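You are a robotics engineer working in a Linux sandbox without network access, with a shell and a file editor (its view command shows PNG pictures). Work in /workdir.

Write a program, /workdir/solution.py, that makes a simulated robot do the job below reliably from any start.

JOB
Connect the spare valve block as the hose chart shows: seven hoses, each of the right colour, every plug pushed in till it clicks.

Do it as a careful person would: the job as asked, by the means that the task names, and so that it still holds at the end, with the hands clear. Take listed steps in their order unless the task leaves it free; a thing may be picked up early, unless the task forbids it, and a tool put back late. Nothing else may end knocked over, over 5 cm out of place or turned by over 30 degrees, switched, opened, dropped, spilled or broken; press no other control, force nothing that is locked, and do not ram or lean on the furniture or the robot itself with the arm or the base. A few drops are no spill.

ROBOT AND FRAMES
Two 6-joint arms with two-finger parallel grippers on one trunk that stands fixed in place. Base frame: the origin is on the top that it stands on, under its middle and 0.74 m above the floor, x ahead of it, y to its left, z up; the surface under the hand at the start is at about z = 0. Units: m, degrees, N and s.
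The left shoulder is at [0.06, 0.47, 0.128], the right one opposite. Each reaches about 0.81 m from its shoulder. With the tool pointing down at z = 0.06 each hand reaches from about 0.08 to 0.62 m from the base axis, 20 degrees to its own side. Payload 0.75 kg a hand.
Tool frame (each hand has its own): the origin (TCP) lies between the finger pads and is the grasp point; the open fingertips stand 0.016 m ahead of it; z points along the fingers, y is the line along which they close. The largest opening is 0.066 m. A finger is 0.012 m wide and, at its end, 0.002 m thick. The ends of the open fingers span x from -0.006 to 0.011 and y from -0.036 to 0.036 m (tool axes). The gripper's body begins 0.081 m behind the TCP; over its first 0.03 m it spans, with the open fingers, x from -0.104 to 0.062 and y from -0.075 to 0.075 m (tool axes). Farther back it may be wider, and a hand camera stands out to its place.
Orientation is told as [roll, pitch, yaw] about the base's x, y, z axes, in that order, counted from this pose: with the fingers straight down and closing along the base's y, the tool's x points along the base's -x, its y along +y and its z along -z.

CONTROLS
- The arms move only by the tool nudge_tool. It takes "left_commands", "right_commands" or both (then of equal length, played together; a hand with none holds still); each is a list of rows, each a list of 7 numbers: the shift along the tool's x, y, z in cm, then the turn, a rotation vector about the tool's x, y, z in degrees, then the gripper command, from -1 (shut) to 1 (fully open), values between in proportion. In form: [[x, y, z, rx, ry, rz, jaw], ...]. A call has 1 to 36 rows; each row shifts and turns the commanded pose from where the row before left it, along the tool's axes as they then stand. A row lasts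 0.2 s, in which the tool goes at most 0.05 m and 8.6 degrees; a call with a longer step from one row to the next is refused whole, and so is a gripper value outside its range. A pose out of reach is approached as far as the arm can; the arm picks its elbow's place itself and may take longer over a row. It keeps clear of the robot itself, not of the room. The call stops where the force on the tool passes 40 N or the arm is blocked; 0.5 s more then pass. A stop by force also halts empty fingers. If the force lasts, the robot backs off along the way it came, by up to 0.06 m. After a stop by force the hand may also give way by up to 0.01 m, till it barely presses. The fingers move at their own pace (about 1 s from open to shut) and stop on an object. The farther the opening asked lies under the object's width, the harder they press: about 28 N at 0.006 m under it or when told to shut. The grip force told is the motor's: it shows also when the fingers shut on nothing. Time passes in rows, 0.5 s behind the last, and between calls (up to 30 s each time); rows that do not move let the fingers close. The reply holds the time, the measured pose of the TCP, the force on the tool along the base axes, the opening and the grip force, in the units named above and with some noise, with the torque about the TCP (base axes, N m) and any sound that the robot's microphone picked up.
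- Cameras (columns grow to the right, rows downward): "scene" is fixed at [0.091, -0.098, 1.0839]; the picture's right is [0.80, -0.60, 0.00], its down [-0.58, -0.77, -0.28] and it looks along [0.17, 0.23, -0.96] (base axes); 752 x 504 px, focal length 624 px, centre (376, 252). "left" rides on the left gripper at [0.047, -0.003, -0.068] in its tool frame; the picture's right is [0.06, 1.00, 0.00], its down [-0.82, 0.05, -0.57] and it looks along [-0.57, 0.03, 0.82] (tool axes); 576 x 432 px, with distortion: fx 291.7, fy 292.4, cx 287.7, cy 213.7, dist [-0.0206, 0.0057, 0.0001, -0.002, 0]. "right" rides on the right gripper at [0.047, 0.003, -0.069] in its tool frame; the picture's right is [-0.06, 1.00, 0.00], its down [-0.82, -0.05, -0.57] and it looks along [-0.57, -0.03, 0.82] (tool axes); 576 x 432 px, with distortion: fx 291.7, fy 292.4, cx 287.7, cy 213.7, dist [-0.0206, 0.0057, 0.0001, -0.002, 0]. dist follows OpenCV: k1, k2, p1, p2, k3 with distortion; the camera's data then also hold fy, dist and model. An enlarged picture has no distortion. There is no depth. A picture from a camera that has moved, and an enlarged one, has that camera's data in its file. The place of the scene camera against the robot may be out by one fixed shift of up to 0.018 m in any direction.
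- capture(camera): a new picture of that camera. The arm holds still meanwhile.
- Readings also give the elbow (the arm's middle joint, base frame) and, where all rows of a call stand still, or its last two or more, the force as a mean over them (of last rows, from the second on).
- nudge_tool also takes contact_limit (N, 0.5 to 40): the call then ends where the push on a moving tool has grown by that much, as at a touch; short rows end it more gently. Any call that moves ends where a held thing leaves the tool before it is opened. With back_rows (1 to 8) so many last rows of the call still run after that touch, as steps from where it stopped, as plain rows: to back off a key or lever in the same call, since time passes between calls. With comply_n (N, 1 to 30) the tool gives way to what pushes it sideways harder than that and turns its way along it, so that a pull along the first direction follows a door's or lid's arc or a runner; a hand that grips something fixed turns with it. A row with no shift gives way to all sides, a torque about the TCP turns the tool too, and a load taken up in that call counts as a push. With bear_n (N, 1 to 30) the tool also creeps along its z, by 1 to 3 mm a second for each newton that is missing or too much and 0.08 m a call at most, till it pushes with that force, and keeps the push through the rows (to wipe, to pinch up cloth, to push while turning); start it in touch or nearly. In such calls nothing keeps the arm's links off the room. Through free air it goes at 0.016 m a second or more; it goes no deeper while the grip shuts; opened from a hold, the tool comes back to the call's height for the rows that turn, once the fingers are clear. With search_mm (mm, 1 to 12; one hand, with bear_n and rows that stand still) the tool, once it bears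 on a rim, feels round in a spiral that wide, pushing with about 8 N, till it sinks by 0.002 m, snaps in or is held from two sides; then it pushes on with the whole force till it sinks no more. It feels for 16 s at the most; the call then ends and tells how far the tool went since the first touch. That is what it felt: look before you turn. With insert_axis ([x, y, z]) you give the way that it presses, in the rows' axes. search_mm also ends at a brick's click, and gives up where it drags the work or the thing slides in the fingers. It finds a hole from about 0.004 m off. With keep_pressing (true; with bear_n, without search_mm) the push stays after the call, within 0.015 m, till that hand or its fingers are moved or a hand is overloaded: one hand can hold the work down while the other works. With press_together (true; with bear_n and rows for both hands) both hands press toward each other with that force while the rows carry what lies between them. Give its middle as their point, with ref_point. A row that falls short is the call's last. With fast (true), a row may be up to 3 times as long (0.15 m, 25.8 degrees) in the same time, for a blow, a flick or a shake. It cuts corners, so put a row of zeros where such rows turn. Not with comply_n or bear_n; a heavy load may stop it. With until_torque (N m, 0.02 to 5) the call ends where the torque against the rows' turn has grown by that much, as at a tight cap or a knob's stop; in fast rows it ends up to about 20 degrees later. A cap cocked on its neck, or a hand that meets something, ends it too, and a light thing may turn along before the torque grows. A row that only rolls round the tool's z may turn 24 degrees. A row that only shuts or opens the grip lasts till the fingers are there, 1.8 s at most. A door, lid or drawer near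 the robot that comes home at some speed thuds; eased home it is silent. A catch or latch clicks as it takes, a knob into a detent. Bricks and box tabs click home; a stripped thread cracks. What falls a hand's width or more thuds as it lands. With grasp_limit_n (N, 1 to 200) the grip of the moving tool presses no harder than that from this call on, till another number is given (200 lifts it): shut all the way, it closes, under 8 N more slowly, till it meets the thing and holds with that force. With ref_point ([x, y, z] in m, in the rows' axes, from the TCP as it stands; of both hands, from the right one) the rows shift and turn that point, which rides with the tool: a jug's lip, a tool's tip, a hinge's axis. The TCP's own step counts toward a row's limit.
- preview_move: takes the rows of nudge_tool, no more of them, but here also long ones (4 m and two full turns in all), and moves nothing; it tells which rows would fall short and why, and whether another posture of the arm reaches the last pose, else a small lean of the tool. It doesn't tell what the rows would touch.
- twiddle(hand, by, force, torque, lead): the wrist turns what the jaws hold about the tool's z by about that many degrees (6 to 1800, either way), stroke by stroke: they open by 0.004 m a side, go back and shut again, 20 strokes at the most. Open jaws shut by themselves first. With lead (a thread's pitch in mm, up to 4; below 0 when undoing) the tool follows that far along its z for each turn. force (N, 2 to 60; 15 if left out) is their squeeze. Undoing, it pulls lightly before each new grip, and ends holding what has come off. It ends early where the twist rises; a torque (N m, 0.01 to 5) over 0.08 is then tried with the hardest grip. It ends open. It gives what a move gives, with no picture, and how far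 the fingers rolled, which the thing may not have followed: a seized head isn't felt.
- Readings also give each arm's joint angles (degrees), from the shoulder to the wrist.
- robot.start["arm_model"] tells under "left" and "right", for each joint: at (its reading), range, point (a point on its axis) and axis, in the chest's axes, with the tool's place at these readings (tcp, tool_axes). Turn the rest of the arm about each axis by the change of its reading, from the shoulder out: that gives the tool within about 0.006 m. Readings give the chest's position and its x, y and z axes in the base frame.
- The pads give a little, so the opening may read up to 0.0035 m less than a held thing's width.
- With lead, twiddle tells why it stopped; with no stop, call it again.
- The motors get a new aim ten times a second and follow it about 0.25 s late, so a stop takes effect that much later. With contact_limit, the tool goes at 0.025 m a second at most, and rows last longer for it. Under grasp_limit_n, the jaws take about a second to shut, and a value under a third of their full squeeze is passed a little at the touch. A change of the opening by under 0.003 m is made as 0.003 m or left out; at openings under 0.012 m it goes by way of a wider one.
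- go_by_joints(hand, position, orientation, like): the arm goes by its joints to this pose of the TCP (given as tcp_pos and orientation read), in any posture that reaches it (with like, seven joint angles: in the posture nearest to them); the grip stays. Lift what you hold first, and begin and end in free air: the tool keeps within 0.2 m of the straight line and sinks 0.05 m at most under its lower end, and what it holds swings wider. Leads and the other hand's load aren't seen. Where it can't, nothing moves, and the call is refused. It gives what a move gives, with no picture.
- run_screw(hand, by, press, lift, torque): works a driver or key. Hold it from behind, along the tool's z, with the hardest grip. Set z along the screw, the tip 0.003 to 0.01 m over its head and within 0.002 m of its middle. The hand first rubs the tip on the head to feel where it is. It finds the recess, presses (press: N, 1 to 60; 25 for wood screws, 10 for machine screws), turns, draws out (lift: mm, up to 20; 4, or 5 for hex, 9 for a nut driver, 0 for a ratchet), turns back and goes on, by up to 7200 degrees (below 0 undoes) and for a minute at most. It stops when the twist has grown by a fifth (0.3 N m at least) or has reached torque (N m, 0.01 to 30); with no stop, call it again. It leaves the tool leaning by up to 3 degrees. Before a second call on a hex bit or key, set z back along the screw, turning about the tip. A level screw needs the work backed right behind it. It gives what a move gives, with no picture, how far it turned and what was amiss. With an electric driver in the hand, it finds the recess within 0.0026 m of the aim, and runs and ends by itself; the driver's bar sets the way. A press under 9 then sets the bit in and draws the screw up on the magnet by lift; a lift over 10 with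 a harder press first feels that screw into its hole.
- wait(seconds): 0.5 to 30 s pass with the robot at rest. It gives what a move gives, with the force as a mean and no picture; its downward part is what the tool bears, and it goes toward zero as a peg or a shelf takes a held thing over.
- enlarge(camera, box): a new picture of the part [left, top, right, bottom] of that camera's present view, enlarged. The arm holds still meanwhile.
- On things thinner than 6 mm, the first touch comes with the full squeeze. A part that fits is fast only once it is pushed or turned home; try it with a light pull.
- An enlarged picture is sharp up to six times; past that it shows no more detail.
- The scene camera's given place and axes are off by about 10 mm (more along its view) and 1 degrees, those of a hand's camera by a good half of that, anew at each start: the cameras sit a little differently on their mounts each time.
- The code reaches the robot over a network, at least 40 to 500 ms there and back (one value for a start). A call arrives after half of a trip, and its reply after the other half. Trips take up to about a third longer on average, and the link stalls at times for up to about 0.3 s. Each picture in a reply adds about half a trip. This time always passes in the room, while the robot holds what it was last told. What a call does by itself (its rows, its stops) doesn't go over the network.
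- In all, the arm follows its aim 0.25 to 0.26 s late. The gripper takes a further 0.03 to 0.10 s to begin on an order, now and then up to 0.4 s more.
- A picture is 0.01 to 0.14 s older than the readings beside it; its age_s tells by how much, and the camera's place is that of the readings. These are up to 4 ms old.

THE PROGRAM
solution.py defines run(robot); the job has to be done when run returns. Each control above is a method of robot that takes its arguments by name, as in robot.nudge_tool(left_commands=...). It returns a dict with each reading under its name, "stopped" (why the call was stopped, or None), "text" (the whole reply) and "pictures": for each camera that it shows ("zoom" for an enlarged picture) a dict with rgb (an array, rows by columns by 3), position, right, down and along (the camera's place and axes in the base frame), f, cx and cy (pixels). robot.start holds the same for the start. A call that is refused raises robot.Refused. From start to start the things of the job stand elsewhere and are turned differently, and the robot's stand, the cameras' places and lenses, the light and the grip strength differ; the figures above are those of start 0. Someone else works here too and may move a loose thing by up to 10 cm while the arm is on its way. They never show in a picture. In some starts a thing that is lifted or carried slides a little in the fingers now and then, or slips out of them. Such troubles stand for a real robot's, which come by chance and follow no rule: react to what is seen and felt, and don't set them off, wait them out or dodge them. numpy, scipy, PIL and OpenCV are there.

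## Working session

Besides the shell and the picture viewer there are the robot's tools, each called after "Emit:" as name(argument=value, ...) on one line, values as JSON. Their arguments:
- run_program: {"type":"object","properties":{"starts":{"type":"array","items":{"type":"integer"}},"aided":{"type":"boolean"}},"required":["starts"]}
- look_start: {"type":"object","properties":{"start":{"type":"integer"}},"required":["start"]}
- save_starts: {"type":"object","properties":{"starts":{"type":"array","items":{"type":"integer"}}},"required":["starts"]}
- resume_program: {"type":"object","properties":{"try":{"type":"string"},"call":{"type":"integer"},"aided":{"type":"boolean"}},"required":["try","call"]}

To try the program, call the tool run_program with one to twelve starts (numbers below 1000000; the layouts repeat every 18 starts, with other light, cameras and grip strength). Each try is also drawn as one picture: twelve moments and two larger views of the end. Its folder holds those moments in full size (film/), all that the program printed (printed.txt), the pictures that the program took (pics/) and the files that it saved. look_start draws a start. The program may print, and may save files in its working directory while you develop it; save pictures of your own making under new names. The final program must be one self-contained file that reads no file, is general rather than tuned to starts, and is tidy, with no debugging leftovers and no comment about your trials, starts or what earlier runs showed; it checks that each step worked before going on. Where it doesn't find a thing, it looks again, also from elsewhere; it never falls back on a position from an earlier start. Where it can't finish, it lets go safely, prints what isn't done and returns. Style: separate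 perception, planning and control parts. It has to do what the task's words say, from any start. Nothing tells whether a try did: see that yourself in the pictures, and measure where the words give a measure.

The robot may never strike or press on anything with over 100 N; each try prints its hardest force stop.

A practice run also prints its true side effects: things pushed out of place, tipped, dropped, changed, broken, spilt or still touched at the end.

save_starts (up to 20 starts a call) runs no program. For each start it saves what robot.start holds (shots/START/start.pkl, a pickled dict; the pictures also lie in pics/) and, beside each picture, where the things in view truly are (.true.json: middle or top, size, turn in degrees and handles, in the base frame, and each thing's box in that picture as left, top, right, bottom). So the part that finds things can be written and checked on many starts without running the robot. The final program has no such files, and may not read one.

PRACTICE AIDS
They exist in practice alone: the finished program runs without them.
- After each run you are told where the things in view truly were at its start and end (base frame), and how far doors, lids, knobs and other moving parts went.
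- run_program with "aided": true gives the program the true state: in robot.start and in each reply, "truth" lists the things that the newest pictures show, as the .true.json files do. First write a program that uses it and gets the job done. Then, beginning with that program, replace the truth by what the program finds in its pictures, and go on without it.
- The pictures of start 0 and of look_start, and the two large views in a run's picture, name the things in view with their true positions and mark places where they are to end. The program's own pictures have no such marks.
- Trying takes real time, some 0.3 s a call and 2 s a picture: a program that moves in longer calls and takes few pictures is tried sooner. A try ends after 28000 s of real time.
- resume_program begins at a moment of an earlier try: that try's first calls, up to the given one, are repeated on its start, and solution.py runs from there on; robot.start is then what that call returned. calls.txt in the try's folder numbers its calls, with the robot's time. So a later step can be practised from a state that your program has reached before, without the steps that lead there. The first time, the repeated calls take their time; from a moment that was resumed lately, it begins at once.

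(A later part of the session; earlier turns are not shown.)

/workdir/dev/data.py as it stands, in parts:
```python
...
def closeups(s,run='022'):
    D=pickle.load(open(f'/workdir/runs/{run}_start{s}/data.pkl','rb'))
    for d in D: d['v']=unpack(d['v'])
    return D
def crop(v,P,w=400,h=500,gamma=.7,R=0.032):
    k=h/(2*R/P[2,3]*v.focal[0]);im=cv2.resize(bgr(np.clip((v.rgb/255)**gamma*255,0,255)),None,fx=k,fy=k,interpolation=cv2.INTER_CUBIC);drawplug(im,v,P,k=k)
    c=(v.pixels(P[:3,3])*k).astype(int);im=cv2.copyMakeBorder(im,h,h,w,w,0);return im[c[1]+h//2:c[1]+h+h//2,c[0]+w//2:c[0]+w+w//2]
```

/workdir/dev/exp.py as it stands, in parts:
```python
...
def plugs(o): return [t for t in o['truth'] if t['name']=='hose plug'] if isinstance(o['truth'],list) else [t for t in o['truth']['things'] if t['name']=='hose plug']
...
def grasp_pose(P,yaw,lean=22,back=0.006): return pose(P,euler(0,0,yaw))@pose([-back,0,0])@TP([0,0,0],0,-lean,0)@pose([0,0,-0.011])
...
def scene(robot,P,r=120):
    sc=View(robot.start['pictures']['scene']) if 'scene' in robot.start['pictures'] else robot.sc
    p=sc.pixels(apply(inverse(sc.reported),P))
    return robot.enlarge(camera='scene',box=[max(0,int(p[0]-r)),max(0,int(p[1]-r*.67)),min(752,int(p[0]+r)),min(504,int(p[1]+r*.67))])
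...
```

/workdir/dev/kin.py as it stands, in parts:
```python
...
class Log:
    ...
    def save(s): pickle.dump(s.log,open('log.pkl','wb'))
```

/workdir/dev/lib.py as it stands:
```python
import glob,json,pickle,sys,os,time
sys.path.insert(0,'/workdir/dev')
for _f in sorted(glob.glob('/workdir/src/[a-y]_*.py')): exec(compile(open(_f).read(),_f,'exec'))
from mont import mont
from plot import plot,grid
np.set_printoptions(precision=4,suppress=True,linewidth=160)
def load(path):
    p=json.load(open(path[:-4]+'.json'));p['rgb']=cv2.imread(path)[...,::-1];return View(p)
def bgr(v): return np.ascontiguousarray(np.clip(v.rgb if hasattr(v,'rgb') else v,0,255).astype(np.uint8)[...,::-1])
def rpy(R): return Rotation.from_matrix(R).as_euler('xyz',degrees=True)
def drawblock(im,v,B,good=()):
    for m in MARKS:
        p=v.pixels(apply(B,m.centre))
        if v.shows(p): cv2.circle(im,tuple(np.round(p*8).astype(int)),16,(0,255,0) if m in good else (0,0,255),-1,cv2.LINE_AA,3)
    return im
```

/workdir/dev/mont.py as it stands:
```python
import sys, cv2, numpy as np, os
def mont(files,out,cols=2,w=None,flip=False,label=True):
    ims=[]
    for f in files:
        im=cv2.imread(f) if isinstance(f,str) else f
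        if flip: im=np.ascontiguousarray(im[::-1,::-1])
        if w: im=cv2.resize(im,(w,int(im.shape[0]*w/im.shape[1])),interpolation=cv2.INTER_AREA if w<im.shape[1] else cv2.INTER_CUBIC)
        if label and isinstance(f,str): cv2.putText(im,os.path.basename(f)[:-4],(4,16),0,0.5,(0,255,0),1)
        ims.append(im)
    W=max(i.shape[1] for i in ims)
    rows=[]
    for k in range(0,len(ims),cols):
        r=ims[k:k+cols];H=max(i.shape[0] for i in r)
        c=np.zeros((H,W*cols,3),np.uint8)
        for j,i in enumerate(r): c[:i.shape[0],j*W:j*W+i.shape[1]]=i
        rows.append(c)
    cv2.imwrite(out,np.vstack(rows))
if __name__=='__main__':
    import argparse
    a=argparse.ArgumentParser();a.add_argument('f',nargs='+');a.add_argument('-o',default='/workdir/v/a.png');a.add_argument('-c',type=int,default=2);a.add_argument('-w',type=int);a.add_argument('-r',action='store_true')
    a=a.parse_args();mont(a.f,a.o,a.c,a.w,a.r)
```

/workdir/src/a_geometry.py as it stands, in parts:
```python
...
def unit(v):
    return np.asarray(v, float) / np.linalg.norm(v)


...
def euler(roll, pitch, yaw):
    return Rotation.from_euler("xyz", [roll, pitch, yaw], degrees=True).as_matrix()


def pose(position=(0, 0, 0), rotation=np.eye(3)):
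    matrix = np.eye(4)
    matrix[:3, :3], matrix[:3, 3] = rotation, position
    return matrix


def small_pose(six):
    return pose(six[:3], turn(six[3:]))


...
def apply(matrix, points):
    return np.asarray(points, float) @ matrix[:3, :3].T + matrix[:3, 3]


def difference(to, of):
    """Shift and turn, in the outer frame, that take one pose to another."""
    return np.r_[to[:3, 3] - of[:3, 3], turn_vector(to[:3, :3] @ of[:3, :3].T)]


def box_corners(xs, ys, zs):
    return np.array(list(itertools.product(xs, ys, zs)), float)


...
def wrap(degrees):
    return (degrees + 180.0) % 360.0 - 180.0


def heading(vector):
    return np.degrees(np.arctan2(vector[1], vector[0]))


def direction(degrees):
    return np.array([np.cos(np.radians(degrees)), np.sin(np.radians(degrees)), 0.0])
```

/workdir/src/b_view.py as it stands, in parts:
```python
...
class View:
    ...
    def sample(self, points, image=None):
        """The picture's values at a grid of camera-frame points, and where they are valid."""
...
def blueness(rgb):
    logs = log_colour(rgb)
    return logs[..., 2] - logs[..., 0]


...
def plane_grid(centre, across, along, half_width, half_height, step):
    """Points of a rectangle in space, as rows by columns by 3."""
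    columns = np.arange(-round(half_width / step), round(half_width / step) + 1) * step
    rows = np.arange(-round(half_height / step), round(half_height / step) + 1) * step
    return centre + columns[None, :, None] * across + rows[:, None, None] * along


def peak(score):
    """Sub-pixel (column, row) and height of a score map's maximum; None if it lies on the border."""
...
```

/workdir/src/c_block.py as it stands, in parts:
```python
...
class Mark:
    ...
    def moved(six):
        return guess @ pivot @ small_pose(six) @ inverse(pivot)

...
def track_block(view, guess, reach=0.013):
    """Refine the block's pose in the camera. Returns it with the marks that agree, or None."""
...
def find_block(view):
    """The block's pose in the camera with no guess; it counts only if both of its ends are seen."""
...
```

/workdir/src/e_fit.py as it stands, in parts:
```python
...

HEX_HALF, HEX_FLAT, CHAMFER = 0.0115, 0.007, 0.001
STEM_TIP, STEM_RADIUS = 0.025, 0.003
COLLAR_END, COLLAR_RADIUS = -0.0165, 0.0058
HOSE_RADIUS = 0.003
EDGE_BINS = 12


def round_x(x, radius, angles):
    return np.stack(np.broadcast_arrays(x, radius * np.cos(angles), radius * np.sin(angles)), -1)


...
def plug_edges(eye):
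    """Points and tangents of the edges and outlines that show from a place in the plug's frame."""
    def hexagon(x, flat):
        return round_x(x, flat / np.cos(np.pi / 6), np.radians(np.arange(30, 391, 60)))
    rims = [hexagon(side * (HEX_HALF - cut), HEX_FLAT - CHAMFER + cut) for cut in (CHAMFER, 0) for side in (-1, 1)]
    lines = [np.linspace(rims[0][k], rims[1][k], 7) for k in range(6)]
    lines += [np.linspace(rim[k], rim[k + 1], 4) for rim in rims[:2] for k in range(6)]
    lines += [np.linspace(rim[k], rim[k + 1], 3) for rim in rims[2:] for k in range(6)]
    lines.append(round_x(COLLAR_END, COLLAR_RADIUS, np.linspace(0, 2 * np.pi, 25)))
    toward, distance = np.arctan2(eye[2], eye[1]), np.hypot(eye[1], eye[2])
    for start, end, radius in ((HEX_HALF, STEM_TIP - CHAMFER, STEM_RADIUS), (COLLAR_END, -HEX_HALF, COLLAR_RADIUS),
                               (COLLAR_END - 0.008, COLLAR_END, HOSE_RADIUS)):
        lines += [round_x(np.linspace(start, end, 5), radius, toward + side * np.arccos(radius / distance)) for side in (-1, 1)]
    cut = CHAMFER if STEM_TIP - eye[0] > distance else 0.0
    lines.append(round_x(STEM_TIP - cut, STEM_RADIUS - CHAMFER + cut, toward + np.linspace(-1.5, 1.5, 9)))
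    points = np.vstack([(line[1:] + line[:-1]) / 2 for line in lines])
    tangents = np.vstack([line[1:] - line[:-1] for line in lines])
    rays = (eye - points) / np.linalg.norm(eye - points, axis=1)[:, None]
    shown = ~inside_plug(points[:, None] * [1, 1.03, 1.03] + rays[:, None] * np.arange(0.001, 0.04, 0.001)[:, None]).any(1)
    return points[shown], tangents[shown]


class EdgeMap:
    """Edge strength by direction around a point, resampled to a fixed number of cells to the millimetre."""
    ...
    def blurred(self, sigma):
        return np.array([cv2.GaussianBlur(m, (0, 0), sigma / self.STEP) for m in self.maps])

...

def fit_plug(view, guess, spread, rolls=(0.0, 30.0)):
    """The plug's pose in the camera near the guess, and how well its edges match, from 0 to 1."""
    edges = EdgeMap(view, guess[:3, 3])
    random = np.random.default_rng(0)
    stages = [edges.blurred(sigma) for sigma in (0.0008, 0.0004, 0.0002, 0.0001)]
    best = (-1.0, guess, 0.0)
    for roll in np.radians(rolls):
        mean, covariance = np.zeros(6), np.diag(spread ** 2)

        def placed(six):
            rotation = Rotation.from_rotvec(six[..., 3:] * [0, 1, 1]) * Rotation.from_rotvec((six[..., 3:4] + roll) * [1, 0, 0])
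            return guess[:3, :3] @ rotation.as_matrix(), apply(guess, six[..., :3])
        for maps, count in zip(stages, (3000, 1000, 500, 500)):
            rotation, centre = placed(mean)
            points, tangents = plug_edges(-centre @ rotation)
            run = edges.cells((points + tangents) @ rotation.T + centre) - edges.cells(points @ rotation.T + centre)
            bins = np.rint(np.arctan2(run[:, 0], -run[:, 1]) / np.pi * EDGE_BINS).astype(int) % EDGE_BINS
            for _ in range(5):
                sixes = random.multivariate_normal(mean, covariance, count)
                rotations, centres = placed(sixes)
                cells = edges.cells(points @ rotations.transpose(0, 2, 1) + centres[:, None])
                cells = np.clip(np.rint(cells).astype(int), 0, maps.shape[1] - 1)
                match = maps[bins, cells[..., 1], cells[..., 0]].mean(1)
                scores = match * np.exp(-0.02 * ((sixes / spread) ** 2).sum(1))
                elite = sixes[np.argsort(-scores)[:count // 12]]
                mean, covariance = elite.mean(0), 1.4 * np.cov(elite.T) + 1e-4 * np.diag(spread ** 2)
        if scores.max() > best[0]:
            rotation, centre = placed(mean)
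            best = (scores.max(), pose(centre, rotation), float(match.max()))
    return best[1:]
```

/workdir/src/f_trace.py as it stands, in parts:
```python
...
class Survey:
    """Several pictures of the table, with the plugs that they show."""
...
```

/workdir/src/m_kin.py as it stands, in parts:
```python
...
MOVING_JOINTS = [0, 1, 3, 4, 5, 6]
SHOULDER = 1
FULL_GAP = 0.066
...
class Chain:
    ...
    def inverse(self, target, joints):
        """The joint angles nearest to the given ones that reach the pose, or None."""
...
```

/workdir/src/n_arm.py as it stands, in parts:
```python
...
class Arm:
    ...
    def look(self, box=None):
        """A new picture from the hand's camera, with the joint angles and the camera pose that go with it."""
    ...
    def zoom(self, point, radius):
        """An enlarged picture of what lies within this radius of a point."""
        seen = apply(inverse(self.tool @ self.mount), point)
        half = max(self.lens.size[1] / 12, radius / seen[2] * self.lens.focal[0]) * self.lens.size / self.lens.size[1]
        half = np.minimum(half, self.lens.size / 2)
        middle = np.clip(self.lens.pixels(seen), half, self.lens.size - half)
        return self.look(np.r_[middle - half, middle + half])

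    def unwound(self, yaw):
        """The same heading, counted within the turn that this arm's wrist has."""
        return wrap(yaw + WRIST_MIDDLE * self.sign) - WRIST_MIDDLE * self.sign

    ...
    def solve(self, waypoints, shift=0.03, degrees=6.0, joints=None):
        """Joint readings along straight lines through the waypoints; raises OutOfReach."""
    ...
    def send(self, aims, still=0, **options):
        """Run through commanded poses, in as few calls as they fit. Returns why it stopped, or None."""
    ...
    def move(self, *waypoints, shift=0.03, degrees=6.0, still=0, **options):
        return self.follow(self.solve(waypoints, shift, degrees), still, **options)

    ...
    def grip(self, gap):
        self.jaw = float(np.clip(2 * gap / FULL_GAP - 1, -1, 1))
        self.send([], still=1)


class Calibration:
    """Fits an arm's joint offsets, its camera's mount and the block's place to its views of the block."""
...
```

View /workdir/v/a.png

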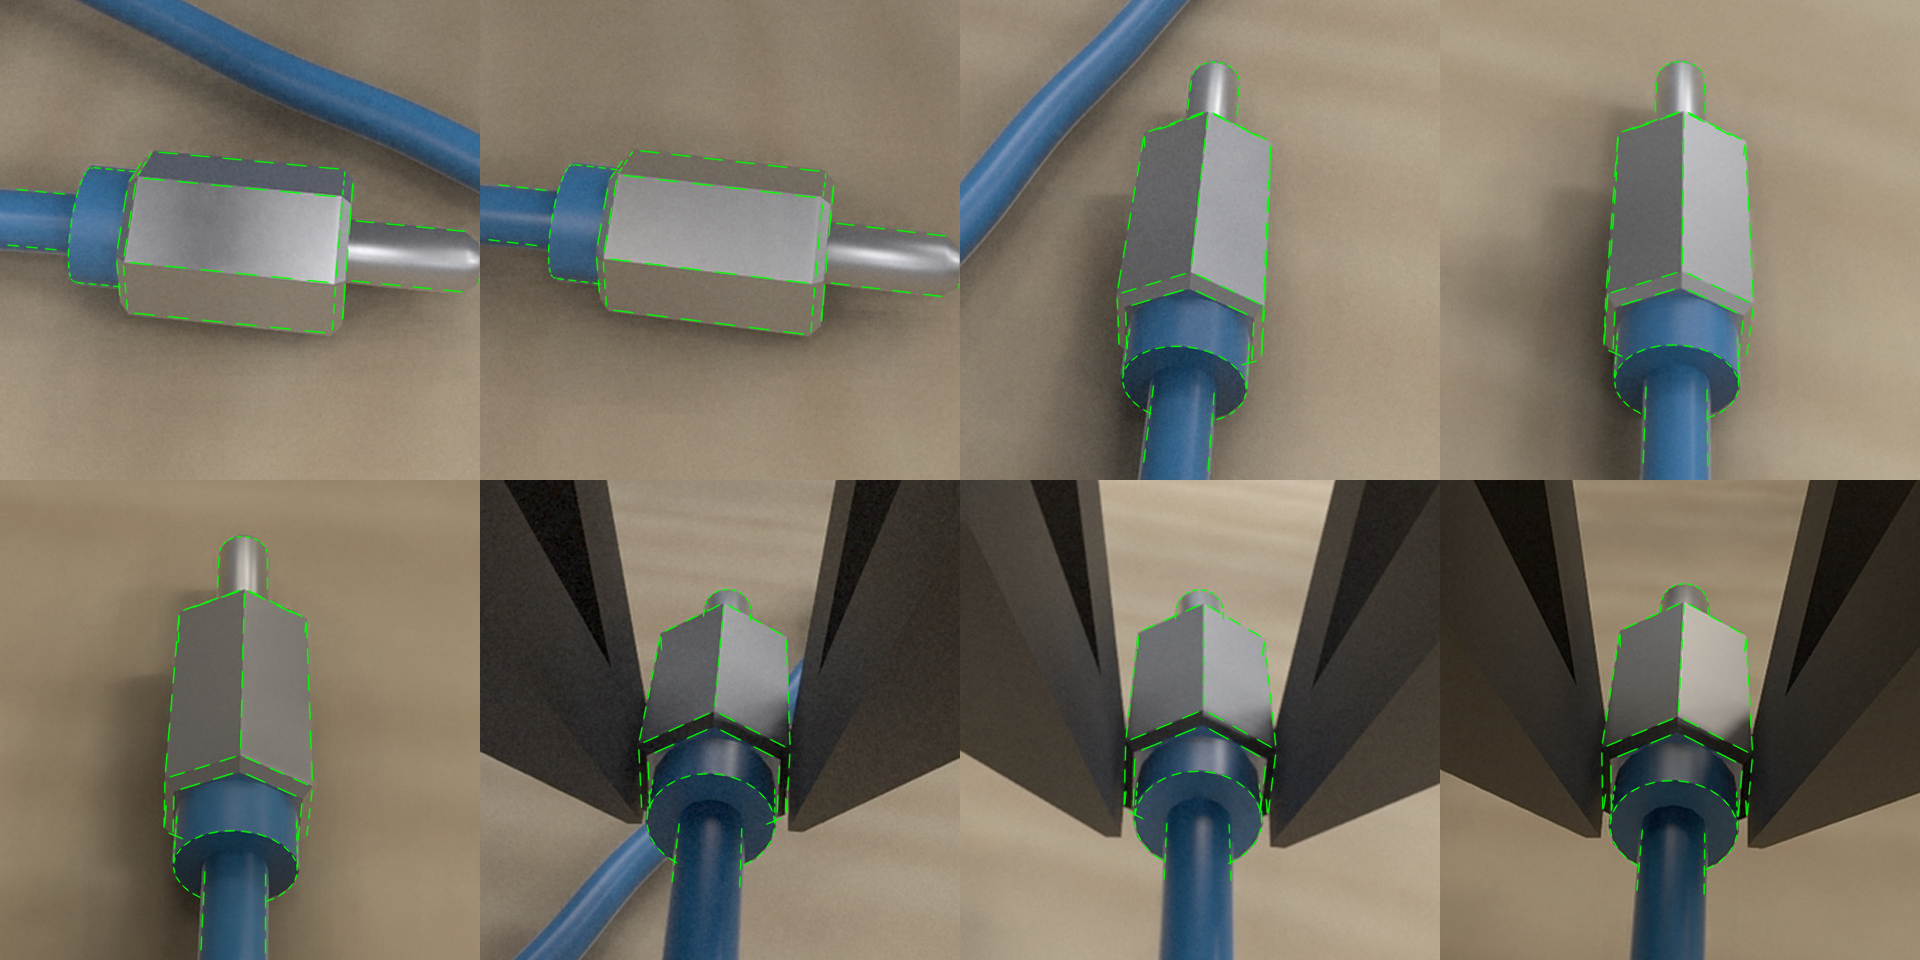

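```bash
cd /workdir && python - <<'E'
s=open('src/e_fit.py').read()
s=s.replace('''HEX_HALF, HEX_FLAT, CHAMFER = 0.0115, 0.007, 0.001
STEM_TIP, STEM_RADIUS = 0.025, 0.003
COLLAR_END, COLLAR_RADIUS = -0.0165, 0.0058
HOSE_RADIUS = 0.003''','''HEX_HALF, HEX_FLAT, CHAMFER = 0.01136, 0.007, 0.00093
STEM_TIP, STEM_RADIUS = 0.02486, 0.00293
COLLAR_END, COLLAR_RADIUS = -0.0165, 0.00573
HOSE_RADIUS = 0.0029''')
open('src/e_fit.py','w').write(s)
E
cd dev; cat > t10.py <<'E'
from data import *
rng=np.random.default_rng(1);ref=[]
for s in (3,10,14,7):
  D=closeups(s)
  for k in range(0,len(D),5):
    r={}
    for d in D[k:k+5]:
      v=d['v'];G=inverse(v.camera)@d['frame'] if d['tag'] in('side','hover','open') else inverse(d['mount'])@inverse(grasp_pose([0,0,0],0,22,0.004))
      P,q=max((fit_plug(v,G@small_pose(rng.normal(size=6)*np.r_[.001,.001,.001,0,0.02,0.02]),np.r_[0.004,0.003,0.002,np.radians([4,4,6])],rolls=(0,)) for _ in range(2)),key=lambda x:x[1]);r[d['tag']]=(v.camera,P,q,d['mount']@P);ref.append((s,len(ref),d['tag'],P,q))
    (c1,p1,_,_),(c2,p2,_,_)=r['hover'],r['open'];a=c1[:3,:3]@p1[:3,3]-c2[:3,:3]@p2[:3,3];b=c2[:3,3]-c1[:3,3]
    H=[grasp_pose([0,0,0],0,22,0.004)@r[t][3] for t in('shut','held')]
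    print(s,'scale %.3f'%(a@b/(a@a)),'q',[round(x[2],2) for x in r.values()],'z',[round((x[0]@x[1])[2,3]*1000,1) for x in r.values()][:4],'pitch',[round(rpy((x[0]@x[1])[:3,:3])[1],1) for x in r.values()][:4],'hand',[(h[:3,3]*1000).round(1) for h in H],rpy(H[1][:3,:3]).round(1))
pickle.dump(ref,open('ref.pkl','wb'))
E
time python t10.py | sed 's/np.float64//g;s/array//g'
```

```text
3 scale 0.986 q [0.33, 0.36, 0.25, 0.27, 0.33] z [(7.2), (8.4), (9.0), (9.6)] pitch [(-0.1), (2.0), (1.4), (2.0)] hand [([ 0.3, -0.2, -0.3]), ([ 0.7, -0.3, -0.6])] [-0.5  1.4  1.8]
3 scale 0.991 q [0.32, 0.39, 0.34, 0.31, 0.34] z [(6.9), (8.1), (8.5), (8.6)] pitch [(-0.1), (2.0), (1.5), (1.3)] hand [([-0.7, -0.2, -0.4]), ([-0.5, -0.3, -0.5])] [-0.6  0.5  1.9]
3 scale 0.996 q [0.37, 0.42, 0.33, 0.31, 0.38] z [(5.1), (7.0), (7.2), (8.0)] pitch [(1.7), (1.7), (1.0), (1.2)] hand [([ 1.4,  0.2, -0.9]), ([ 1.7,  0.2, -1. ])] [-0.3  0.9 -0.3]
3 scale 0.997 q [0.36, 0.41, 0.38, 0.33, 0.39] z [(5.2), (7.6), (7.7), (8.2)] pitch [(0.8), (1.9), (1.2), (1.4)] hand [([ 0.1,  0.2, -0.7]), ([ 0.7,  0.2, -1. ])] [-0.   1.  -0.4]
10 scale 1.006 q [0.38, 0.42, 0.32, 0.32, 0.36] z [(5.4), (7.2), (7.0), (7.5)] pitch [(0.2), (2.1), (1.3), (1.5)] hand [([ 2.2, -1.7, -0.7]), ([ 2.9, -1.8, -1.2])] [0.5 0.8 0.5]
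10 scale 0.995 q [0.35, 0.42, 0.33, 0.34, 0.4] z [(4.8), (6.9), (7.0), (7.2)] pitch [(1.2), (1.8), (1.3), (1.2)] hand [([-1.6, -1.8, -1.3]), ([-1.5, -1.7, -1.3])] [-0.3  1.4  0.9]
10 scale 0.989 q [0.34, 0.38, 0.31, 0.28, 0.35] z [(5.3), (6.4), (6.9), (7.1)] pitch [(0.8), (1.7), (1.2), (1.2)] hand [([-0.4,  0.4, -0.9]), ([-0.3,  0.5, -1. ])] [-0.2  0.5  0.7]
10 scale 0.975 q [0.35, 0.38, 0.31, 0.25, 0.33] z [(5.4), (5.7), (6.8), (7.1)] pitch [(1.6), (1.3), (0.8), (1.2)] hand [([ 2.2,  0.5, -0.5]), ([ 2.7,  0.5, -0.8])] [-0.5  0.6  0.8]
14 scale 0.980 q [0.42, 0.41, 0.38, 0.36, 0.42] z [(5.3), (6.4), (7.2), (7.7)] pitch [(0.1), (1.9), (1.5), (1.7)] hand [([ 1.5, -0.7, -0.4]), ([ 2.4, -0.7, -1. ])] [-0.7  0.7  0.4]
14 scale 0.988 q [0.4, 0.45, 0.4, 0.38, 0.43] z [(5.2), (6.3), (6.9), (7.5)] pitch [(0.1), (2.0), (1.3), (1.6)] hand [([ 1.1, -0.8, -0.5]), ([ 1.9, -0.8, -1. ])] [-0.4  0.7 -0.4]
14 scale 0.989 q [0.35, 0.4, 0.32, 0.26, 0.36] z [(4.4), (6.1), (6.6), (6.6)] pitch [(1.6), (1.5), (0.6), (0.5)] hand [([ 0.7, -0.1, -1. ]), ([ 0.6, -0.1, -0.9])] [-0.5  0.6  0.5]
14 scale 0.987 q [0.31, 0.36, 0.32, 0.3, 0.09] z [(4.4), (5.5), (6.1), (6.0)] pitch [(1.5), (1.5), (0.6), (0.6)] hand [([-0.4, -0.2, -1. ]), ([-1.8, -5.7, -1. ])] [ 0.3 -3.1  4.3]
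7 scale 0.992 q [0.4, 0.43, 0.35, 0.35, 0.39] z [(4.5), (6.0), (6.3), (7.0)] pitch [(0.7), (2.3), (1.4), (1.8)] hand [([-0.1, -0.5, -0.9]), ([ 0.1, -0.4, -1. ])] [-0.3  1.8 -0.2]
7 scale 0.999 q [0.34, 0.45, 0.35, 0.33, 0.36] z [(4.9), (6.7), (6.7), (6.8)] pitch [(2.1), (1.9), (1.2), (1.2)] hand [([-0.6,  1.3, -1.3]), ([-0.6,  1.3, -1.3])] [ 0.1  0.7 -1.1]
real	0m28.320s
user	0m27.223s
sys	0m1.117s
```

```bash
cd /workdir && python - <<'E'
s=open('src/e_fit.py').read()
a=s.index('def fit_plug')
s=s[:a]+'''def fit_plug(view, guess, spread, rolls=(0.0, 30.0)):
    """The plug's pose in the camera near the guess, and how well its edges match, from 0 to 1."""
    edges = EdgeMap(view, guess[:3, 3])
    coarse, *finer = [edges.blurred(sigma) for sigma in (0.0005, 0.0003, 0.00017, 0.0001)]
    random = np.random.default_rng(0)

    def placed(sixes, roll):
        rotation = Rotation.from_rotvec(sixes[..., 3:] * [0, 1, 1]) * Rotation.from_rotvec((sixes[..., 3:4] + roll) * [1, 0, 0])
        return guess[:3, :3] @ rotation.as_matrix(), apply(guess, sixes[..., :3])

    def rate(sixes, roll, maps):
        rotation, centre = placed(sixes.mean(0), roll)
        points, tangents = plug_edges(-centre @ rotation)
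        run = edges.cells((points + tangents) @ rotation.T + centre) - edges.cells(points @ rotation.T + centre)
        bins = np.rint(np.arctan2(run[:, 0], -run[:, 1]) / np.pi * EDGE_BINS).astype(int) % EDGE_BINS
        rotations, centres = placed(sixes, roll)
        cells = edges.cells(points @ rotations.transpose(0, 2, 1) + centres[:, None])
        cells = np.clip(np.rint(cells).astype(int), 0, maps.shape[1] - 1)
        return maps[bins, cells[..., 1], cells[..., 0]].mean(1) * np.exp(-0.01 * ((sixes / spread) ** 2).sum(1))

    def refine(mean, covariance, roll, maps, rounds):
        for _ in range(rounds):
            sixes = random.multivariate_normal(mean, covariance, 400)
            scores = rate(sixes, roll, maps)
            elite = sixes[np.argsort(-scores)[:40]]
            mean, covariance = elite.mean(0), 1.5 * np.cov(elite.T) + np.diag(FINE_STEP ** 2)
        return scores.max(), mean, covariance, roll
    seeds = []
    for roll in np.radians(rolls):
        sixes = random.normal(size=(12000, 6)) * spread
        scores = rate(sixes, roll, coarse)
        for _ in range(4):
            seed = sixes[np.argmax(scores)]
            seeds.append(refine(seed, np.diag((spread / 3) ** 2), roll, finer[0], 4))
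            scores[np.linalg.norm((sixes - seed) / spread, axis=1) < 1.2] = 0
    for maps, keep in zip(finer[1:], (3, 1)):
        seeds = [refine(*seed[1:], maps, 5) for seed in sorted(seeds, key=lambda s: -s[0])[:keep]]
    score, mean, _, roll = seeds[0]
    return pose(*placed(mean, roll)[::-1]), float(score)


'''
s=s.replace("EDGE_BINS = 12\n","EDGE_BINS = 12\nFINE_STEP = np.array([4e-5] * 3 + [2e-3] * 3)\n")
open('src/e_fit.py','w').write(s)
E
cd dev; cat > t11.py <<'E'
from data import *
rng=np.random.default_rng(1);ref=pickle.load(open('ref.pkl','rb'));D=[d for s in (3,10,14,7) for d in closeups(s)];bad=[];t0=time.time();n=0;E=[]
for d,(s,k,tag,P,q) in zip(D,ref):
    if tag not in('hover','held'): continue
    for rep in range(3):
        sp=np.r_[0.004,0.001,0.003,np.radians([3,9,3])] if tag=='held' else np.r_[0.003,0.003,0.002,np.radians([4,5,6])]
        Q,r=fit_plug(d['v'],P@small_pose(rng.normal(size=6)*sp),sp);e=inverse(P)@Q;n+=1
        tip=apply(e,[.025,0,0])-[.025,0,0]
        if np.linalg.norm(tip)>0.001: print(s,k,tag,round(q,2),round(r,2),e[:3,3]*1000,rpy(e[:3,:3]).round(1));bad.append(crop(d['v'],Q))
        else: E.append(np.r_[tip*1000,rpy(e[:3,:3])])
print(n,(time.time()-t0)/n,np.std(E,0))
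if bad: mont(bad[:8],'/workdir/v/a.png',4,flip=True)
E
python t11.py
```

```text
14 59 held 0.09 0.1 [-10.6941   0.6338   2.7837] [-5.1 19.1 -5.4]
14 59 held 0.09 0.1 [-0.0505 -0.1144  1.8843] [-1.4 -5.1 -0.3]
14 59 held 0.09 0.09 [ 0.0851 -0.1396  1.7754] [-1.6 -5.2 -0.3]
84 0.3762046865054539 [0.1934 0.041  0.1672 0.3023 0.1474 0.0708]/workdir/src/e_fit.py:38: RuntimeWarning: invalid value encountered in arccos
  lines += [round_x(np.linspace(start, end, 5), radius, toward + side * np.arccos(radius / distance)) for side in (-1, 1)]
/workdir/src/e_fit.py:88: RuntimeWarning: invalid value encountered in cast
  bins = np.rint(np.arctan2(run[:, 0], -run[:, 1]) / np.pi * EDGE_BINS).astype(int) % EDGE_BINS
/workdir/src/e_fit.py:91: RuntimeWarning: invalid value encountered in cast
  cells = np.clip(np.rint(cells).astype(int), 0, maps.shape[1] - 1)
```

```bash
cd /workdir && sed -i 's/toward, distance = np.arctan2(eye\[2\], eye\[1\]), np.hypot(eye\[1\], eye\[2\])/toward, distance = np.arctan2(eye[2], eye[1]), max(np.hypot(eye[1], eye[2]), 0.01)/' src/e_fit.py; cd dev; cat > t7.py <<'E'
from data import *
D=closeups(14);print([d['gap'] for d in D[-5:]]);mont([bgr(d['v']) for d in D[-3:]],'/workdir/v/a.png',3,w=400,flip=True)
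E
python t7.py; tail -12 ../runs/022_start14/calls.txt | cut -c1-200
```

```text
[0.0656, 0.0656, 0.0259, 0.0144, 0.0]
102 140.9 s enlarge
103 141.9 s nudge_tool
104 142.9 s nudge_tool
105 142.9 s enlarge
106 144.7 s nudge_tool
107 144.8 s enlarge
108 146.6 s nudge_tool
109 147.8 s nudge_tool
110 149.3 s nudge_tool
111 150.7 s nudge_tool
112 157.5 s nudge_tool
113 159.1 s nudge_tool
```

View /workdir/v/a.png

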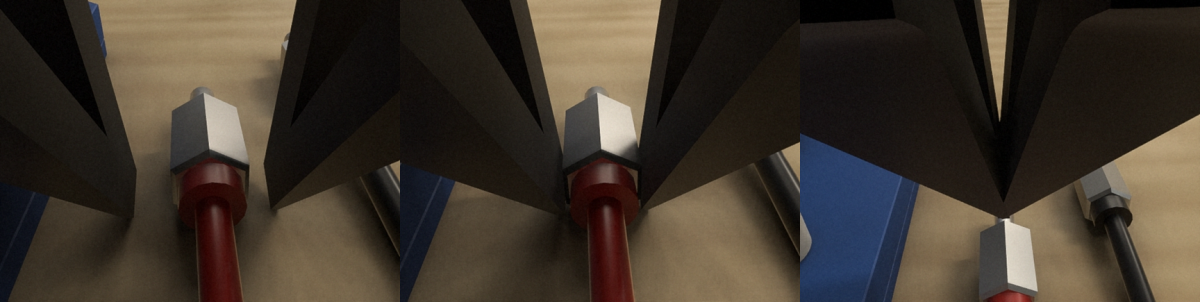

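```bash
cd /workdir && python - <<'E'
import pickle
L=pickle.load(open('runs/022_start14/log.pkl','rb'))
for i in (103,104,106,108):
    n,k,o=L[i];print(i,n,o['stopped'],o.get('right_finger_gap'),o.get('right_grip_force'),o.get('right_tcp_pos'),[l[:200] for l in o['text'].split('\n') if not l.startswith(('left_','right_','time_s','chest','truth'))])
print(L[104][2].keys())
E
```

```text
103 nudge_tool None 0.0144 32.8 [0.2968, -0.2759, 0.0207] ["right joints allow a turn about the tool's z of: [330.0, -20.0]"]
104 nudge_tool None 0.0144 32.9 [0.2967, -0.2759, 0.0207] ["right joints allow a turn about the tool's z of: [330.0, -20.0]"]
106 nudge_tool stopped in row 4 (right hand): the held thing left the tool; the commanded pose is now the measured one 0.0 25.5 [0.2948, -0.2756, 0.0576] ["right joints allow a turn about the tool's z of: [330.0, -20.0]", 'stopped in row 4 (right hand): the held thing left the tool; the commanded pose is now the measured one']
108 nudge_tool None 0.0 25.5 [0.2999, -0.2741, 0.032] ["right joints allow a turn about the tool's z of: [330.0, -20.0]"]
dict_keys(['stopped', 'text', 'time_s', 'left_tcp_pos', 'left_orientation', 'left_force', 'left_mean force', 'left_ft_torque', 'left_finger_gap', 'left_grip_force', 'left_joint angles', 'left_elbow', 'right_tcp_pos', 'right_orientation', 'right_force', 'right_mean force', 'right_ft_torque', 'right_finger_gap', 'right_grip_force', 'right_joint angles', 'right_elbow', "right joints allow a turn about the tool's z of", 'chest position', 'chest axes', 'truth', 'pictures'])
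```

```bash
cd /workdir && python - <<'E'
s=open('src/e_fit.py').read()
s+='''def fit_ring(view, mouth):
    """A port's frame in the camera, moved to where the upper arc of its blue ring is seen; None if it isn't."""
    blue, step = cv2.GaussianBlur(blueness(view.rgb), (0, 0), 1.0), 0.00025
    patch = view.sample(apply(mouth, plane_grid(0, np.eye(3)[1], UP, 0.018, 0.018, step)), blue)[0]
    _, y, z = np.moveaxis(plane_grid(0, np.eye(3)[1], UP, 0.011, 0.011, step), -1, 0)
    radius = np.hypot(y, z)
    band = ((radius > RING_INNER) & (radius < RING_OUTER)).astype(np.float32)
    found = peak(np.nan_to_num(cv2.matchTemplate(patch, band, cv2.TM_CCOEFF_NORMED,
                                                 mask=((z > -0.002) & (radius < 0.011)).astype(np.float32))))
    if found is None or found[1] < 0.6:
        return None
    shift = np.r_[0.0, found[0] * step - 0.007]
    angles, offsets = np.radians(np.arange(-15, 196, 7.5)), np.arange(-0.001, 0.00101, 0.00004)
    profiles, seen = view.sample(apply(mouth, shift + round_x(0.0, RING_OUTER + offsets, angles[:, None])), blue)
    fall = np.maximum(-np.gradient(profiles, axis=1), 1e-6) ** 3
    rim = apply(mouth, shift + round_x(0.0, RING_OUTER + fall @ offsets / fall.sum(1), angles))[seen.all(1)]
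    eye, rays = inverse(mouth)[:3, 3], rim @ mouth[:3, :3]

    def misfit(centre):
        hits = eye + rays * ((centre[0] - eye[0]) / rays[:, :1])
        return np.r_[(np.linalg.norm(hits - centre, axis=1) - RING_OUTER) / 0.00008, centre[0] / 0.001]
    return mouth @ pose(least_squares(misfit, shift, loss="soft_l1", x_scale=0.001).x)


'''
s=s.replace("EDGE_BINS = 12\n","RING_INNER, RING_OUTER = 0.0055, 0.009\nEDGE_BINS = 12\n")
open('src/e_fit.py','w').write(s)
E
cat > src/k_plan.py <<'E'
# ----------------------------------------------------------------------------
# Planning
# ----------------------------------------------------------------------------

LEANS = (22.0, 14.0, 30.0)
PLUG_TO_PLUG = HOSE_LENGTH - 2 * COLLAR_END
HANG_HEIGHT = 0.27
POST_RADIUS, POST_ROOM = 0.05, 0.13
GRIPPER_POINTS = np.vstack([
    box_corners((-0.002, 0.007), (-0.015, 0.015), [0.016]),
    box_corners((-0.014, 0.014), (-0.03, 0.03), [-0.025]),
    box_corners((-0.03, 0.03), np.linspace(-0.075, 0.075, 5), (-0.078, -0.11)),
    box_corners((0.035, 0.062), (-0.025, 0.0, 0.025), (-0.068, -0.11)),
    box_corners((-0.06, -0.12), (-0.03, 0.0, 0.03), (-0.1, -0.145))])


def grip_pose(lean):
    """The tool in the frame of the plug that it holds: fingers on the hexagon's rear half, just off the table."""
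    height = 0.005 * np.cos(np.radians(lean)) + 0.0074 * np.sin(np.radians(lean)) - 0.0066
    return pose([-0.004, 0.0, height], euler(0, -lean, 0) @ TOOL_DOWN) @ pose([0, 0, -0.011])


def level(position, yaw, roll=0.0):
    return pose(position, euler(roll, 0, yaw))


def unrolled(frame, up=UP):
    """A plug's frame turned about its axis till its z is nearest to the given direction."""
    left = unit(np.cross(up, frame[:3, 0]))
    return pose(frame[:3, 3], np.array([frame[:3, 0], left, np.cross(frame[:3, 0], left)]).T)


def clearance(tool, block):
    """The gripper's distance from the block, the boards behind it and the robot's post."""
    points = apply(tool, GRIPPER_POINTS)
    local = apply(inverse(block), points)
    gaps = [np.linalg.norm(local - np.clip(local, part.min(0), part.max(0)), axis=1) for part in BLOCK_PARTS]
    gaps.append(np.maximum(0.115 - local[:, 0], local[:, 2] - 0.24))
    gaps.append(np.hypot(points[:, 0], points[:, 1]) - np.where(points[:, 2] < 0.1, POST_RADIUS, 0.03))
    return float(np.min(gaps))


def tail_places(block, ports, sign):
    """Where the loose ends of hoses plugged into these ports are to lie: fanned out, clear of the post."""
    places, last = {}, None
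    for port in sorted(ports, key=lambda name: PORTS[name][1] * sign):
        root = apply(block, PORTS[port] - [HEX_HALF, 0, 0])
        for angle in np.arange(5.0, 60.0):
            place = root + (PLUG_TO_PLUG - 0.01) * direction(180 - angle * sign)
            clear = np.hypot(*place[:2]) > POST_ROOM and place[1] * sign > 0.04
            if clear and (last is None or (place[1] - last[1]) * sign > 0.045):
                break
        places[port] = last = place * [1, 1, 0]
    return places


def laying_route(start, mouth, tail):
    """Plug poses that lift a hose till it hangs, set its loose end down and draw it out toward a port."""
    forward = unit((mouth[:3, 3] - tail) * [1, 1, 0])
    back = -unit(start[:3, 0] * [1, 1, 0])
    ground = start[:3, 3] * [1, 1, 0]
    top = ground + back * (0.14 if ground[0] > mouth[0, 3] else 0.03) + HANG_HEIGHT * UP
    first, last = heading(start[:3, 0]), heading(forward)
    return [level(ground + (top - ground) * [0.2, 0.2, 0.45], first), level(top, first),
            level(tail + 0.07 * forward + HANG_HEIGHT * UP, last), level(tail + 0.08 * forward + 0.21 * UP, last),
            level(tail + 0.17 * forward + 0.11 * UP, last)]


def looping_route(start, root, mouth, arm):
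    """Plug poses that bring a hose's loose end up and round to an upper port, with slack all the way."""
    first = arm.unwound(heading(start[:3, 0]))
    anchor = apply(root, [-0.03, 0, 0])
    aside = [0, -0.015 * arm.sign, 0]
    turning = np.array([anchor[0] - 0.13, (anchor[1] + start[1, 3]) / 2, anchor[2] + 0.09])
    if abs(first) < 60 or start[0, 3] > turning[0]:
        return [level(np.r_[start[:2, 3], 0.13], first), level(apply(mouth, [-0.1, 0, 0.03]), 0.0)]
    return [level(start[:3, 3] + (anchor - start[:3, 3]) * [0.2, 0.2, 0] + 0.06 * UP, first * 0.92),
            level(turning, first * 0.62), level(apply(mouth, np.add([-0.16, 0, 0.035], aside)), first * 0.33),
            level(apply(mouth, [-0.1, 0, 0.025]), first * 0.08)]


E
cat > src/p_hand.py <<'E'
# ----------------------------------------------------------------------------
# Control: what one hand does with a plug
# ----------------------------------------------------------------------------

JOINT_STIFFNESS = np.array([200.0, 250.0, 300.0, 100.0, 250.0, 10.0])
PICK_GAP, RELEASE_GAP, HOSE_GAP = 0.027, 0.022, 0.0085
LYING_SPREAD = np.r_[0.003, 0.003, 0.002, np.radians([5, 5, 7])]
HELD_SPREAD = np.r_[0.004, 0.0012, 0.003, np.radians([5, 9, 3])]
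GOOD_FIT = 0.19


class Setback(Exception):
    """A step has not worked; the hand has to recover and look again."""


def camera_pose(position, roll, pitch, yaw, sign):
    """A tool pose given for the left hand, mirrored for the right one."""
    return pose(np.multiply(position, [1, sign, 1]), euler(roll * sign, pitch, yaw * sign) @ TOOL_DOWN)


class Hand(Arm):
    def __init__(self, robot, side):
        super().__init__(robot, side)
        self.block = None
        self.held = None

    def go(self, *waypoints, still=0, shift=0.04, degrees=7.5):
        stopped = self.move(*waypoints, shift=shift, degrees=degrees, still=still)
        if stopped:
            raise Setback(stopped)

    def travel(self, target, still=2):
        """Go to a pose by way of a height that clears the block."""
        def raised(frame):
            return pose([0, 0, max(0.0, 0.17 - frame[2, 3])]) @ frame
        self.go(raised(self.tool), raised(target), target, still=still)

    def park(self):
        self.travel(camera_pose([0.2, 0.42, 0.3], 0, 0, -20, self.sign), still=0)

    def calibrate(self):
        """Find the block, then learn the arm's errors from several views of it."""
        calibration = Calibration(self)
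        for position, *angles in (([0.24, 0.10, 0.16], 0, -50, -22), ([0.22, 0.03, 0.14], 0, -45, 0),
                                  ([0.22, -0.02, 0.14], -10, -30, 0), ([0.2, 0.15, 0.2], 0, -35, -35)):
            self.go(camera_pose(position, *angles, self.sign), still=2)
            view = self.look()
            found = find_block(view)
            if found:
                calibration.add(view, found[0])
                break
        else:
            raise Setback("the valve block was not found")
        for position, *angles in (([-0.14, 0.15, 0.09], 0, -20, -40), ([-0.11, 0.06, 0.14], 0, -8, 0),
                                  ([-0.09, 0.03, 0.08], -20, -35, 0), ([-0.12, 0.05, 0.06], 10, -40, 20)):
            targets = (calibration.block @ camera_pose(np.add(position, [0, aside, 0]), *angles, self.sign)
                       for aside in np.arange(0, 0.11, 0.02))
            target = next((t for t in targets if self.ease(t) > 0), None)
            if target is None:
                continue
            self.go(target, still=2)
            view = self.look()
            found = find_block(view) if len(calibration.sightings) == 1 else None
            found = found or track_block(view, inverse(view.camera) @ calibration.block)
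            if found and len(found[1]) >= 12:
                calibration.add(view, found[0])
        if len(calibration.sightings) < 3:
            raise Setback("too few views of the valve block")
        self.block = calibration.block

    def ease(self, *waypoints):
        """Degrees by which the elbow stays more bent than 40 at the last waypoint; very low if out of reach."""
        try:
            return np.degrees(self.solve(waypoints, 0.06, 20.0)[-1][ELBOW]) - 40.0
        except OutOfReach:
            return -np.inf

    def mouth(self, port):
        return self.block @ pose(PORTS[port])

    def survey(self, survey, place, aside):
        """Add a view of the strip of table that runs ahead at this distance to the hand's own side."""
        self.grip(FULL_GAP)
        self.travel(camera_pose([place, aside - 0.05, 0.25], 0, 0, -90, self.sign))
        survey.add(self.look())

    def locate(self, plug, lean):
        """Look again from close above and return the plug's exact frame; follows it if it has been moved."""
        self.grip(FULL_GAP)
        for height in (0.11, 0.11, 0.11):
            self.travel(pose(height * UP) @ level(plug.centre, plug.yaw) @ grip_pose(lean))
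            near = Survey(self.block)
            near.add(self.look(), 0.2)
            offsets = [np.linalg.norm(p.centre - plug.centre) + 0.0004 * abs(wrap(p.yaw - plug.yaw))
                       if p.colour == plug.colour and p.score > 0.6 else np.inf for p in near.plugs]
            if min(offsets, default=np.inf) > 0.03:
                raise Setback("the plug is no longer where it was seen")
            plug = near.plugs[int(np.argmin(offsets))]
            break
        self.go(pose(0.05 * UP) @ plug.frame @ grip_pose(lean), still=2)
        view = self.zoom(plug.centre, 0.035)
        fitted, quality = fit_plug(view, inverse(view.camera) @ plug.frame, LYING_SPREAD)
        if quality < GOOD_FIT:
            raise Setback("the plug's outline was not found")
        return unrolled(view.camera @ fitted)

    def pick(self, frame, lean):
        frame = frame.copy()
        if frame[2, 3] < PLUG_HEIGHT + 0.002:
            frame = level(np.r_[frame[:2, 3], max(frame[2, 3], PLUG_HEIGHT - 0.001)], heading(frame[:3, 0]))
        target = frame @ grip_pose(lean)
        self.jaw = 2 * PICK_GAP / FULL_GAP - 1
        self.go(pose(0.025 * UP) @ target, still=3, shift=0.01)
        self.creep([pose(height * UP) @ target for height in (0.012, 0.004, 0.0, 0.0)])
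        self.grip(0.0)
        self.send([], still=1)
        if not 0.0125 < self.gap < 0.0175:
            raise Setback(f"the fingers closed to {self.gap * 1000:.1f} mm instead of on a plug")
        self.held = inverse(grip_pose(lean))

    def creep(self, targets):
        """Pass through nearby poses one call at a time, each time making up for what the joints fell short."""
        for target in targets:
            step = self.solve([target])[-1] - self.joints
            lead = self.command - self.joints
            sense = np.where(np.abs(step) > np.radians(0.03), np.sign(step), 0.0)
            needed = 0.8 * self.lag(self.joints, sense)
            lead = np.where(sense * (needed - lead) > 0, needed, lead)
            lead = np.clip(lead, 1.6 * self.lag(self.joints, -np.ones(6)), 1.6 * self.lag(self.joints, np.ones(6)))
            self.moving = np.where(sense != 0, sense, self.moving)
            stopped = self.send([self.chain.forward(self.joints + step + lead)], still=1)
            if stopped:
                raise Setback(stopped)

    @property
    def command(self):
        joints = self.chain.inverse(self.aim, self.joints)
        return self.joints if joints is None else joints

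    def carry(self, frames, still=0, shift=0.03):
        self.go(*[frame @ inverse(self.held) for frame in frames], still=still, shift=shift)
        if self.gap < 0.009:
            raise Setback("the plug has left the fingers")

    def inspect(self):
        """Measure how the plug sits in the fingers. Returns the picture."""
        view = self.zoom(apply(self.tool @ self.held, [0.012, 0, 0]), 0.03)
        fitted, quality = fit_plug(view, inverse(self.mount) @ self.held, HELD_SPREAD)
        if quality < GOOD_FIT:
            raise Setback("the plug's outline was not found in the fingers")
        self.held = unrolled(self.mount @ fitted, -UP)
        return view

    def roll_for(self, mouth):
        """The least roll about a port's axis that leaves the arm bent enough to push."""
        rolls = np.arange(0, 26, 5) * -self.sign
        eases = [self.ease(mouth @ level([-0.06, 0, 0.06], 0, roll) @ inverse(self.held),
                           mouth @ level([0, 0, 0], 0, roll) @ inverse(self.held)) for roll in rolls]
        return rolls[np.argmax(np.minimum(eases, 8.0))]

    def press(self, mouth, point, newtons, advance):
        """Push on along a port's axis by so much more, drawing a point of the tool toward that axis."""
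        tool = self.tool
        jacobian = self.chain.jacobian(self.joints + self.offsets)
        jacobian[:3] += np.cross(jacobian[3:].T, tool[:3, :3] @ point).T
        error = -apply(inverse(mouth) @ tool, point)
        force = mouth[:3, :3] @ np.r_[newtons, np.clip(error[1:] * 1000, -2, 2)]
        step = jacobian[:3].T @ force / JOINT_STIFFNESS + np.linalg.solve(jacobian, np.r_[mouth[:3, 0] * advance, 0, 0, 0])
        stopped = self.send([self.chain.forward(self.command + step)], still=1)
        return "snap" in str(self.reply.get("heard", "")), stopped

    def relax(self):
        self.send([self.chain.forward(self.joints)], still=1)
        self.moving = np.zeros(6)

    def start_plug(self, mouth):
        """Line the plug up with the port and push its stem in as far as the grip on its sides allows."""
        def tool_at(depth):
            return mouth @ pose([depth - STEM_TIP, 0, 0]) @ inverse(self.held)
        self.go(tool_at(-0.035), tool_at(-0.018), still=2, shift=0.012)
        view = self.inspect()
        upright = unrolled(mouth)
        ring = fit_ring(view, inverse(view.camera) @ upright)
        if ring is None:
            raise Setback("the port's ring was not found")
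        mouth = pose((view.camera @ ring)[:3, 3], mouth[:3, :3])
        self.creep([tool_at(depth) for depth in np.arange(-0.014, 0.0001, 0.002)])
        before = self.force @ mouth[:3, 0]
        for _ in range(12):
            snapped, stopped = self.press(mouth, apply(self.held, [0.01, 0, 0]), 1.5, 0.001)
            depth = apply(inverse(mouth) @ self.tool @ self.held, [STEM_TIP, 0, 0])[0]
            if snapped or stopped or depth > 0.008 or before - self.force @ mouth[:3, 0] > 15:
                break
        return mouth, depth, snapped

    def push_home(self, mouth, depth):
        """Take the hose loosely behind the collar and push on the collar till the plug clicks."""
        self.relax()
        self.grip(RELEASE_GAP)
        self.held = None
        behind = mouth @ pose([depth - STEM_TIP - 0.021, 0, -0.005]) @ grip_pose(LEANS[0])
        self.go(pose(-0.004 * mouth[:3, 0]) @ behind, still=1, shift=0.01)
        self.creep([pose(-0.002 * mouth[:3, 0]) @ behind, behind])
        self.grip(HOSE_GAP)
        point = apply(inverse(grip_pose(LEANS[0])), [0, 0, 0.005])
        for step in range(26):
            snapped, stopped = self.press(mouth, point, 3.0, 0.001 if step < 5 else 0.0)
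            if snapped or stopped:
                break
        self.relax()
        return snapped

    def let_go(self):
        self.held = None
        self.grip(RELEASE_GAP)
        tool = self.tool
        self.go(pose(-0.03 * unit(tool[:3, 2] * [0, 1, 1])) @ tool, pose(0.07 * UP) @ tool, shift=0.02)


E
sed -i 's/^SHOULDER = 1$/SHOULDER, ELBOW = 1, 2/' src/m_kin.py
cat > dev/spy.py <<'E'
from exp import *
import lib,traceback,functools
G_=lib.__dict__
OUT=[]
def pack(v):
    d=dict(v.__dict__);d['rgb']=v.rgb.astype(np.uint8);d.pop('materials',0);return d
def mm(x): return (np.asarray(x)*1000).round(1)
def wrapf(name,after,owner=None):
    f=getattr(owner,name) if owner else G_[name]
    f=getattr(f,'_orig',f)
    def g(*a,**k):
        r=f(*a,**k);after(r,*a,**k);return r
    g._orig=f
    if owner: setattr(owner,name,g)
    else: G_[name]=g
def _fit(r,v,g,sp,**k):
    e=inverse(g)@r[0];print('   fit q %.2f'%r[1],mm(e[:3,3]),rpy(e[:3,:3]).round(1));OUT.append(dict(tag='fit',v=pack(v),guess=g,P=r[0],q=r[1],spread=sp))
def _ring(r,v,m):
    print('   ring',None if r is None else mm((inverse(m)@r)[:3,3]));OUT.append(dict(tag='ring',v=pack(v),guess=m,P=r))
def _press(r,h,mouth,point,n,adv):
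    print('   press',mm(apply(inverse(mouth)@h.tool,point)),h.force@mouth[:3,:3].round(0),round(h.gap*1000,1),r if any(r) else '')
def _creep(r,h,t):
    d=difference(h.tool,t[-1]);print('   creep err',mm(d[:3]),np.degrees(d[3:]).round(1),'F',h.force)
wrapf('fit_plug',_fit);wrapf('fit_ring',_ring);wrapf('press',_press,Hand);wrapf('creep',_creep,Hand)
def spied(main):
    def run(robot):
        robot=Log(robot)
        try: main(robot)
        except Exception: traceback.print_exc(file=sys.stdout)
        finally: robot.save();pickle.dump(OUT,open('data.pkl','wb'))
    return run
E
cat > solution.py <<'E'
import sys;sys.path.insert(0,'/workdir/dev')
from spy import *
@spied
def run(robot):
    L,R=Hand(robot,'left'),Hand(robot,'right')
    R.park()
    for H,ports,cols in ((L,'43',['blue']*4),(R,'5',['black','black','red'])):
        H.calibrate();tails=tail_places(H.block,'1234' if H is L else '567',H.sign);print(H.side,H.block[:3,3],{k:v.round(3) for k,v in tails.items()})
        for port,col in zip(ports,cols):
            S=Survey(H.block)
            for a in (0.12,0.24,0.36): H.survey(S,0.28,a)
            ps=[p for p in S.plugs if p.score>0.75 and p.colour==col and 0.14<p.centre[0]<0.34 and abs(p.yaw)>120]
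            p=min(ps,key=lambda p:p.centre[1]*H.sign);print(port,'plug',p.centre,p.yaw)
            f=H.locate(p,22);H.pick(f,22)
            m=H.mouth(port);route=laying_route(f,m,tails[port])
            for i,w in enumerate(route):
                H.carry([w],still=2*(i>1))
                if i>1 and port=='4': scene(robot,np.array([0.2,0.1,0.1]),200)
            roll=H.roll_for(m);print(' roll',roll)
            m,depth,sn=H.start_plug(m@level([0,0,0],0,roll));print(' depth',depth,sn)
            if not sn: print(' home',H.push_home(m,depth))
            H.let_go()
        S=Survey(H.block)
        for a in (0.12,0.24): H.survey(S,0.24,a)
        print([(p.centre[:2].round(3),round(p.yaw)) for p in S.plugs if p.centre[0]<0.2])
        H.park()
E
```

```text
(no output)
```

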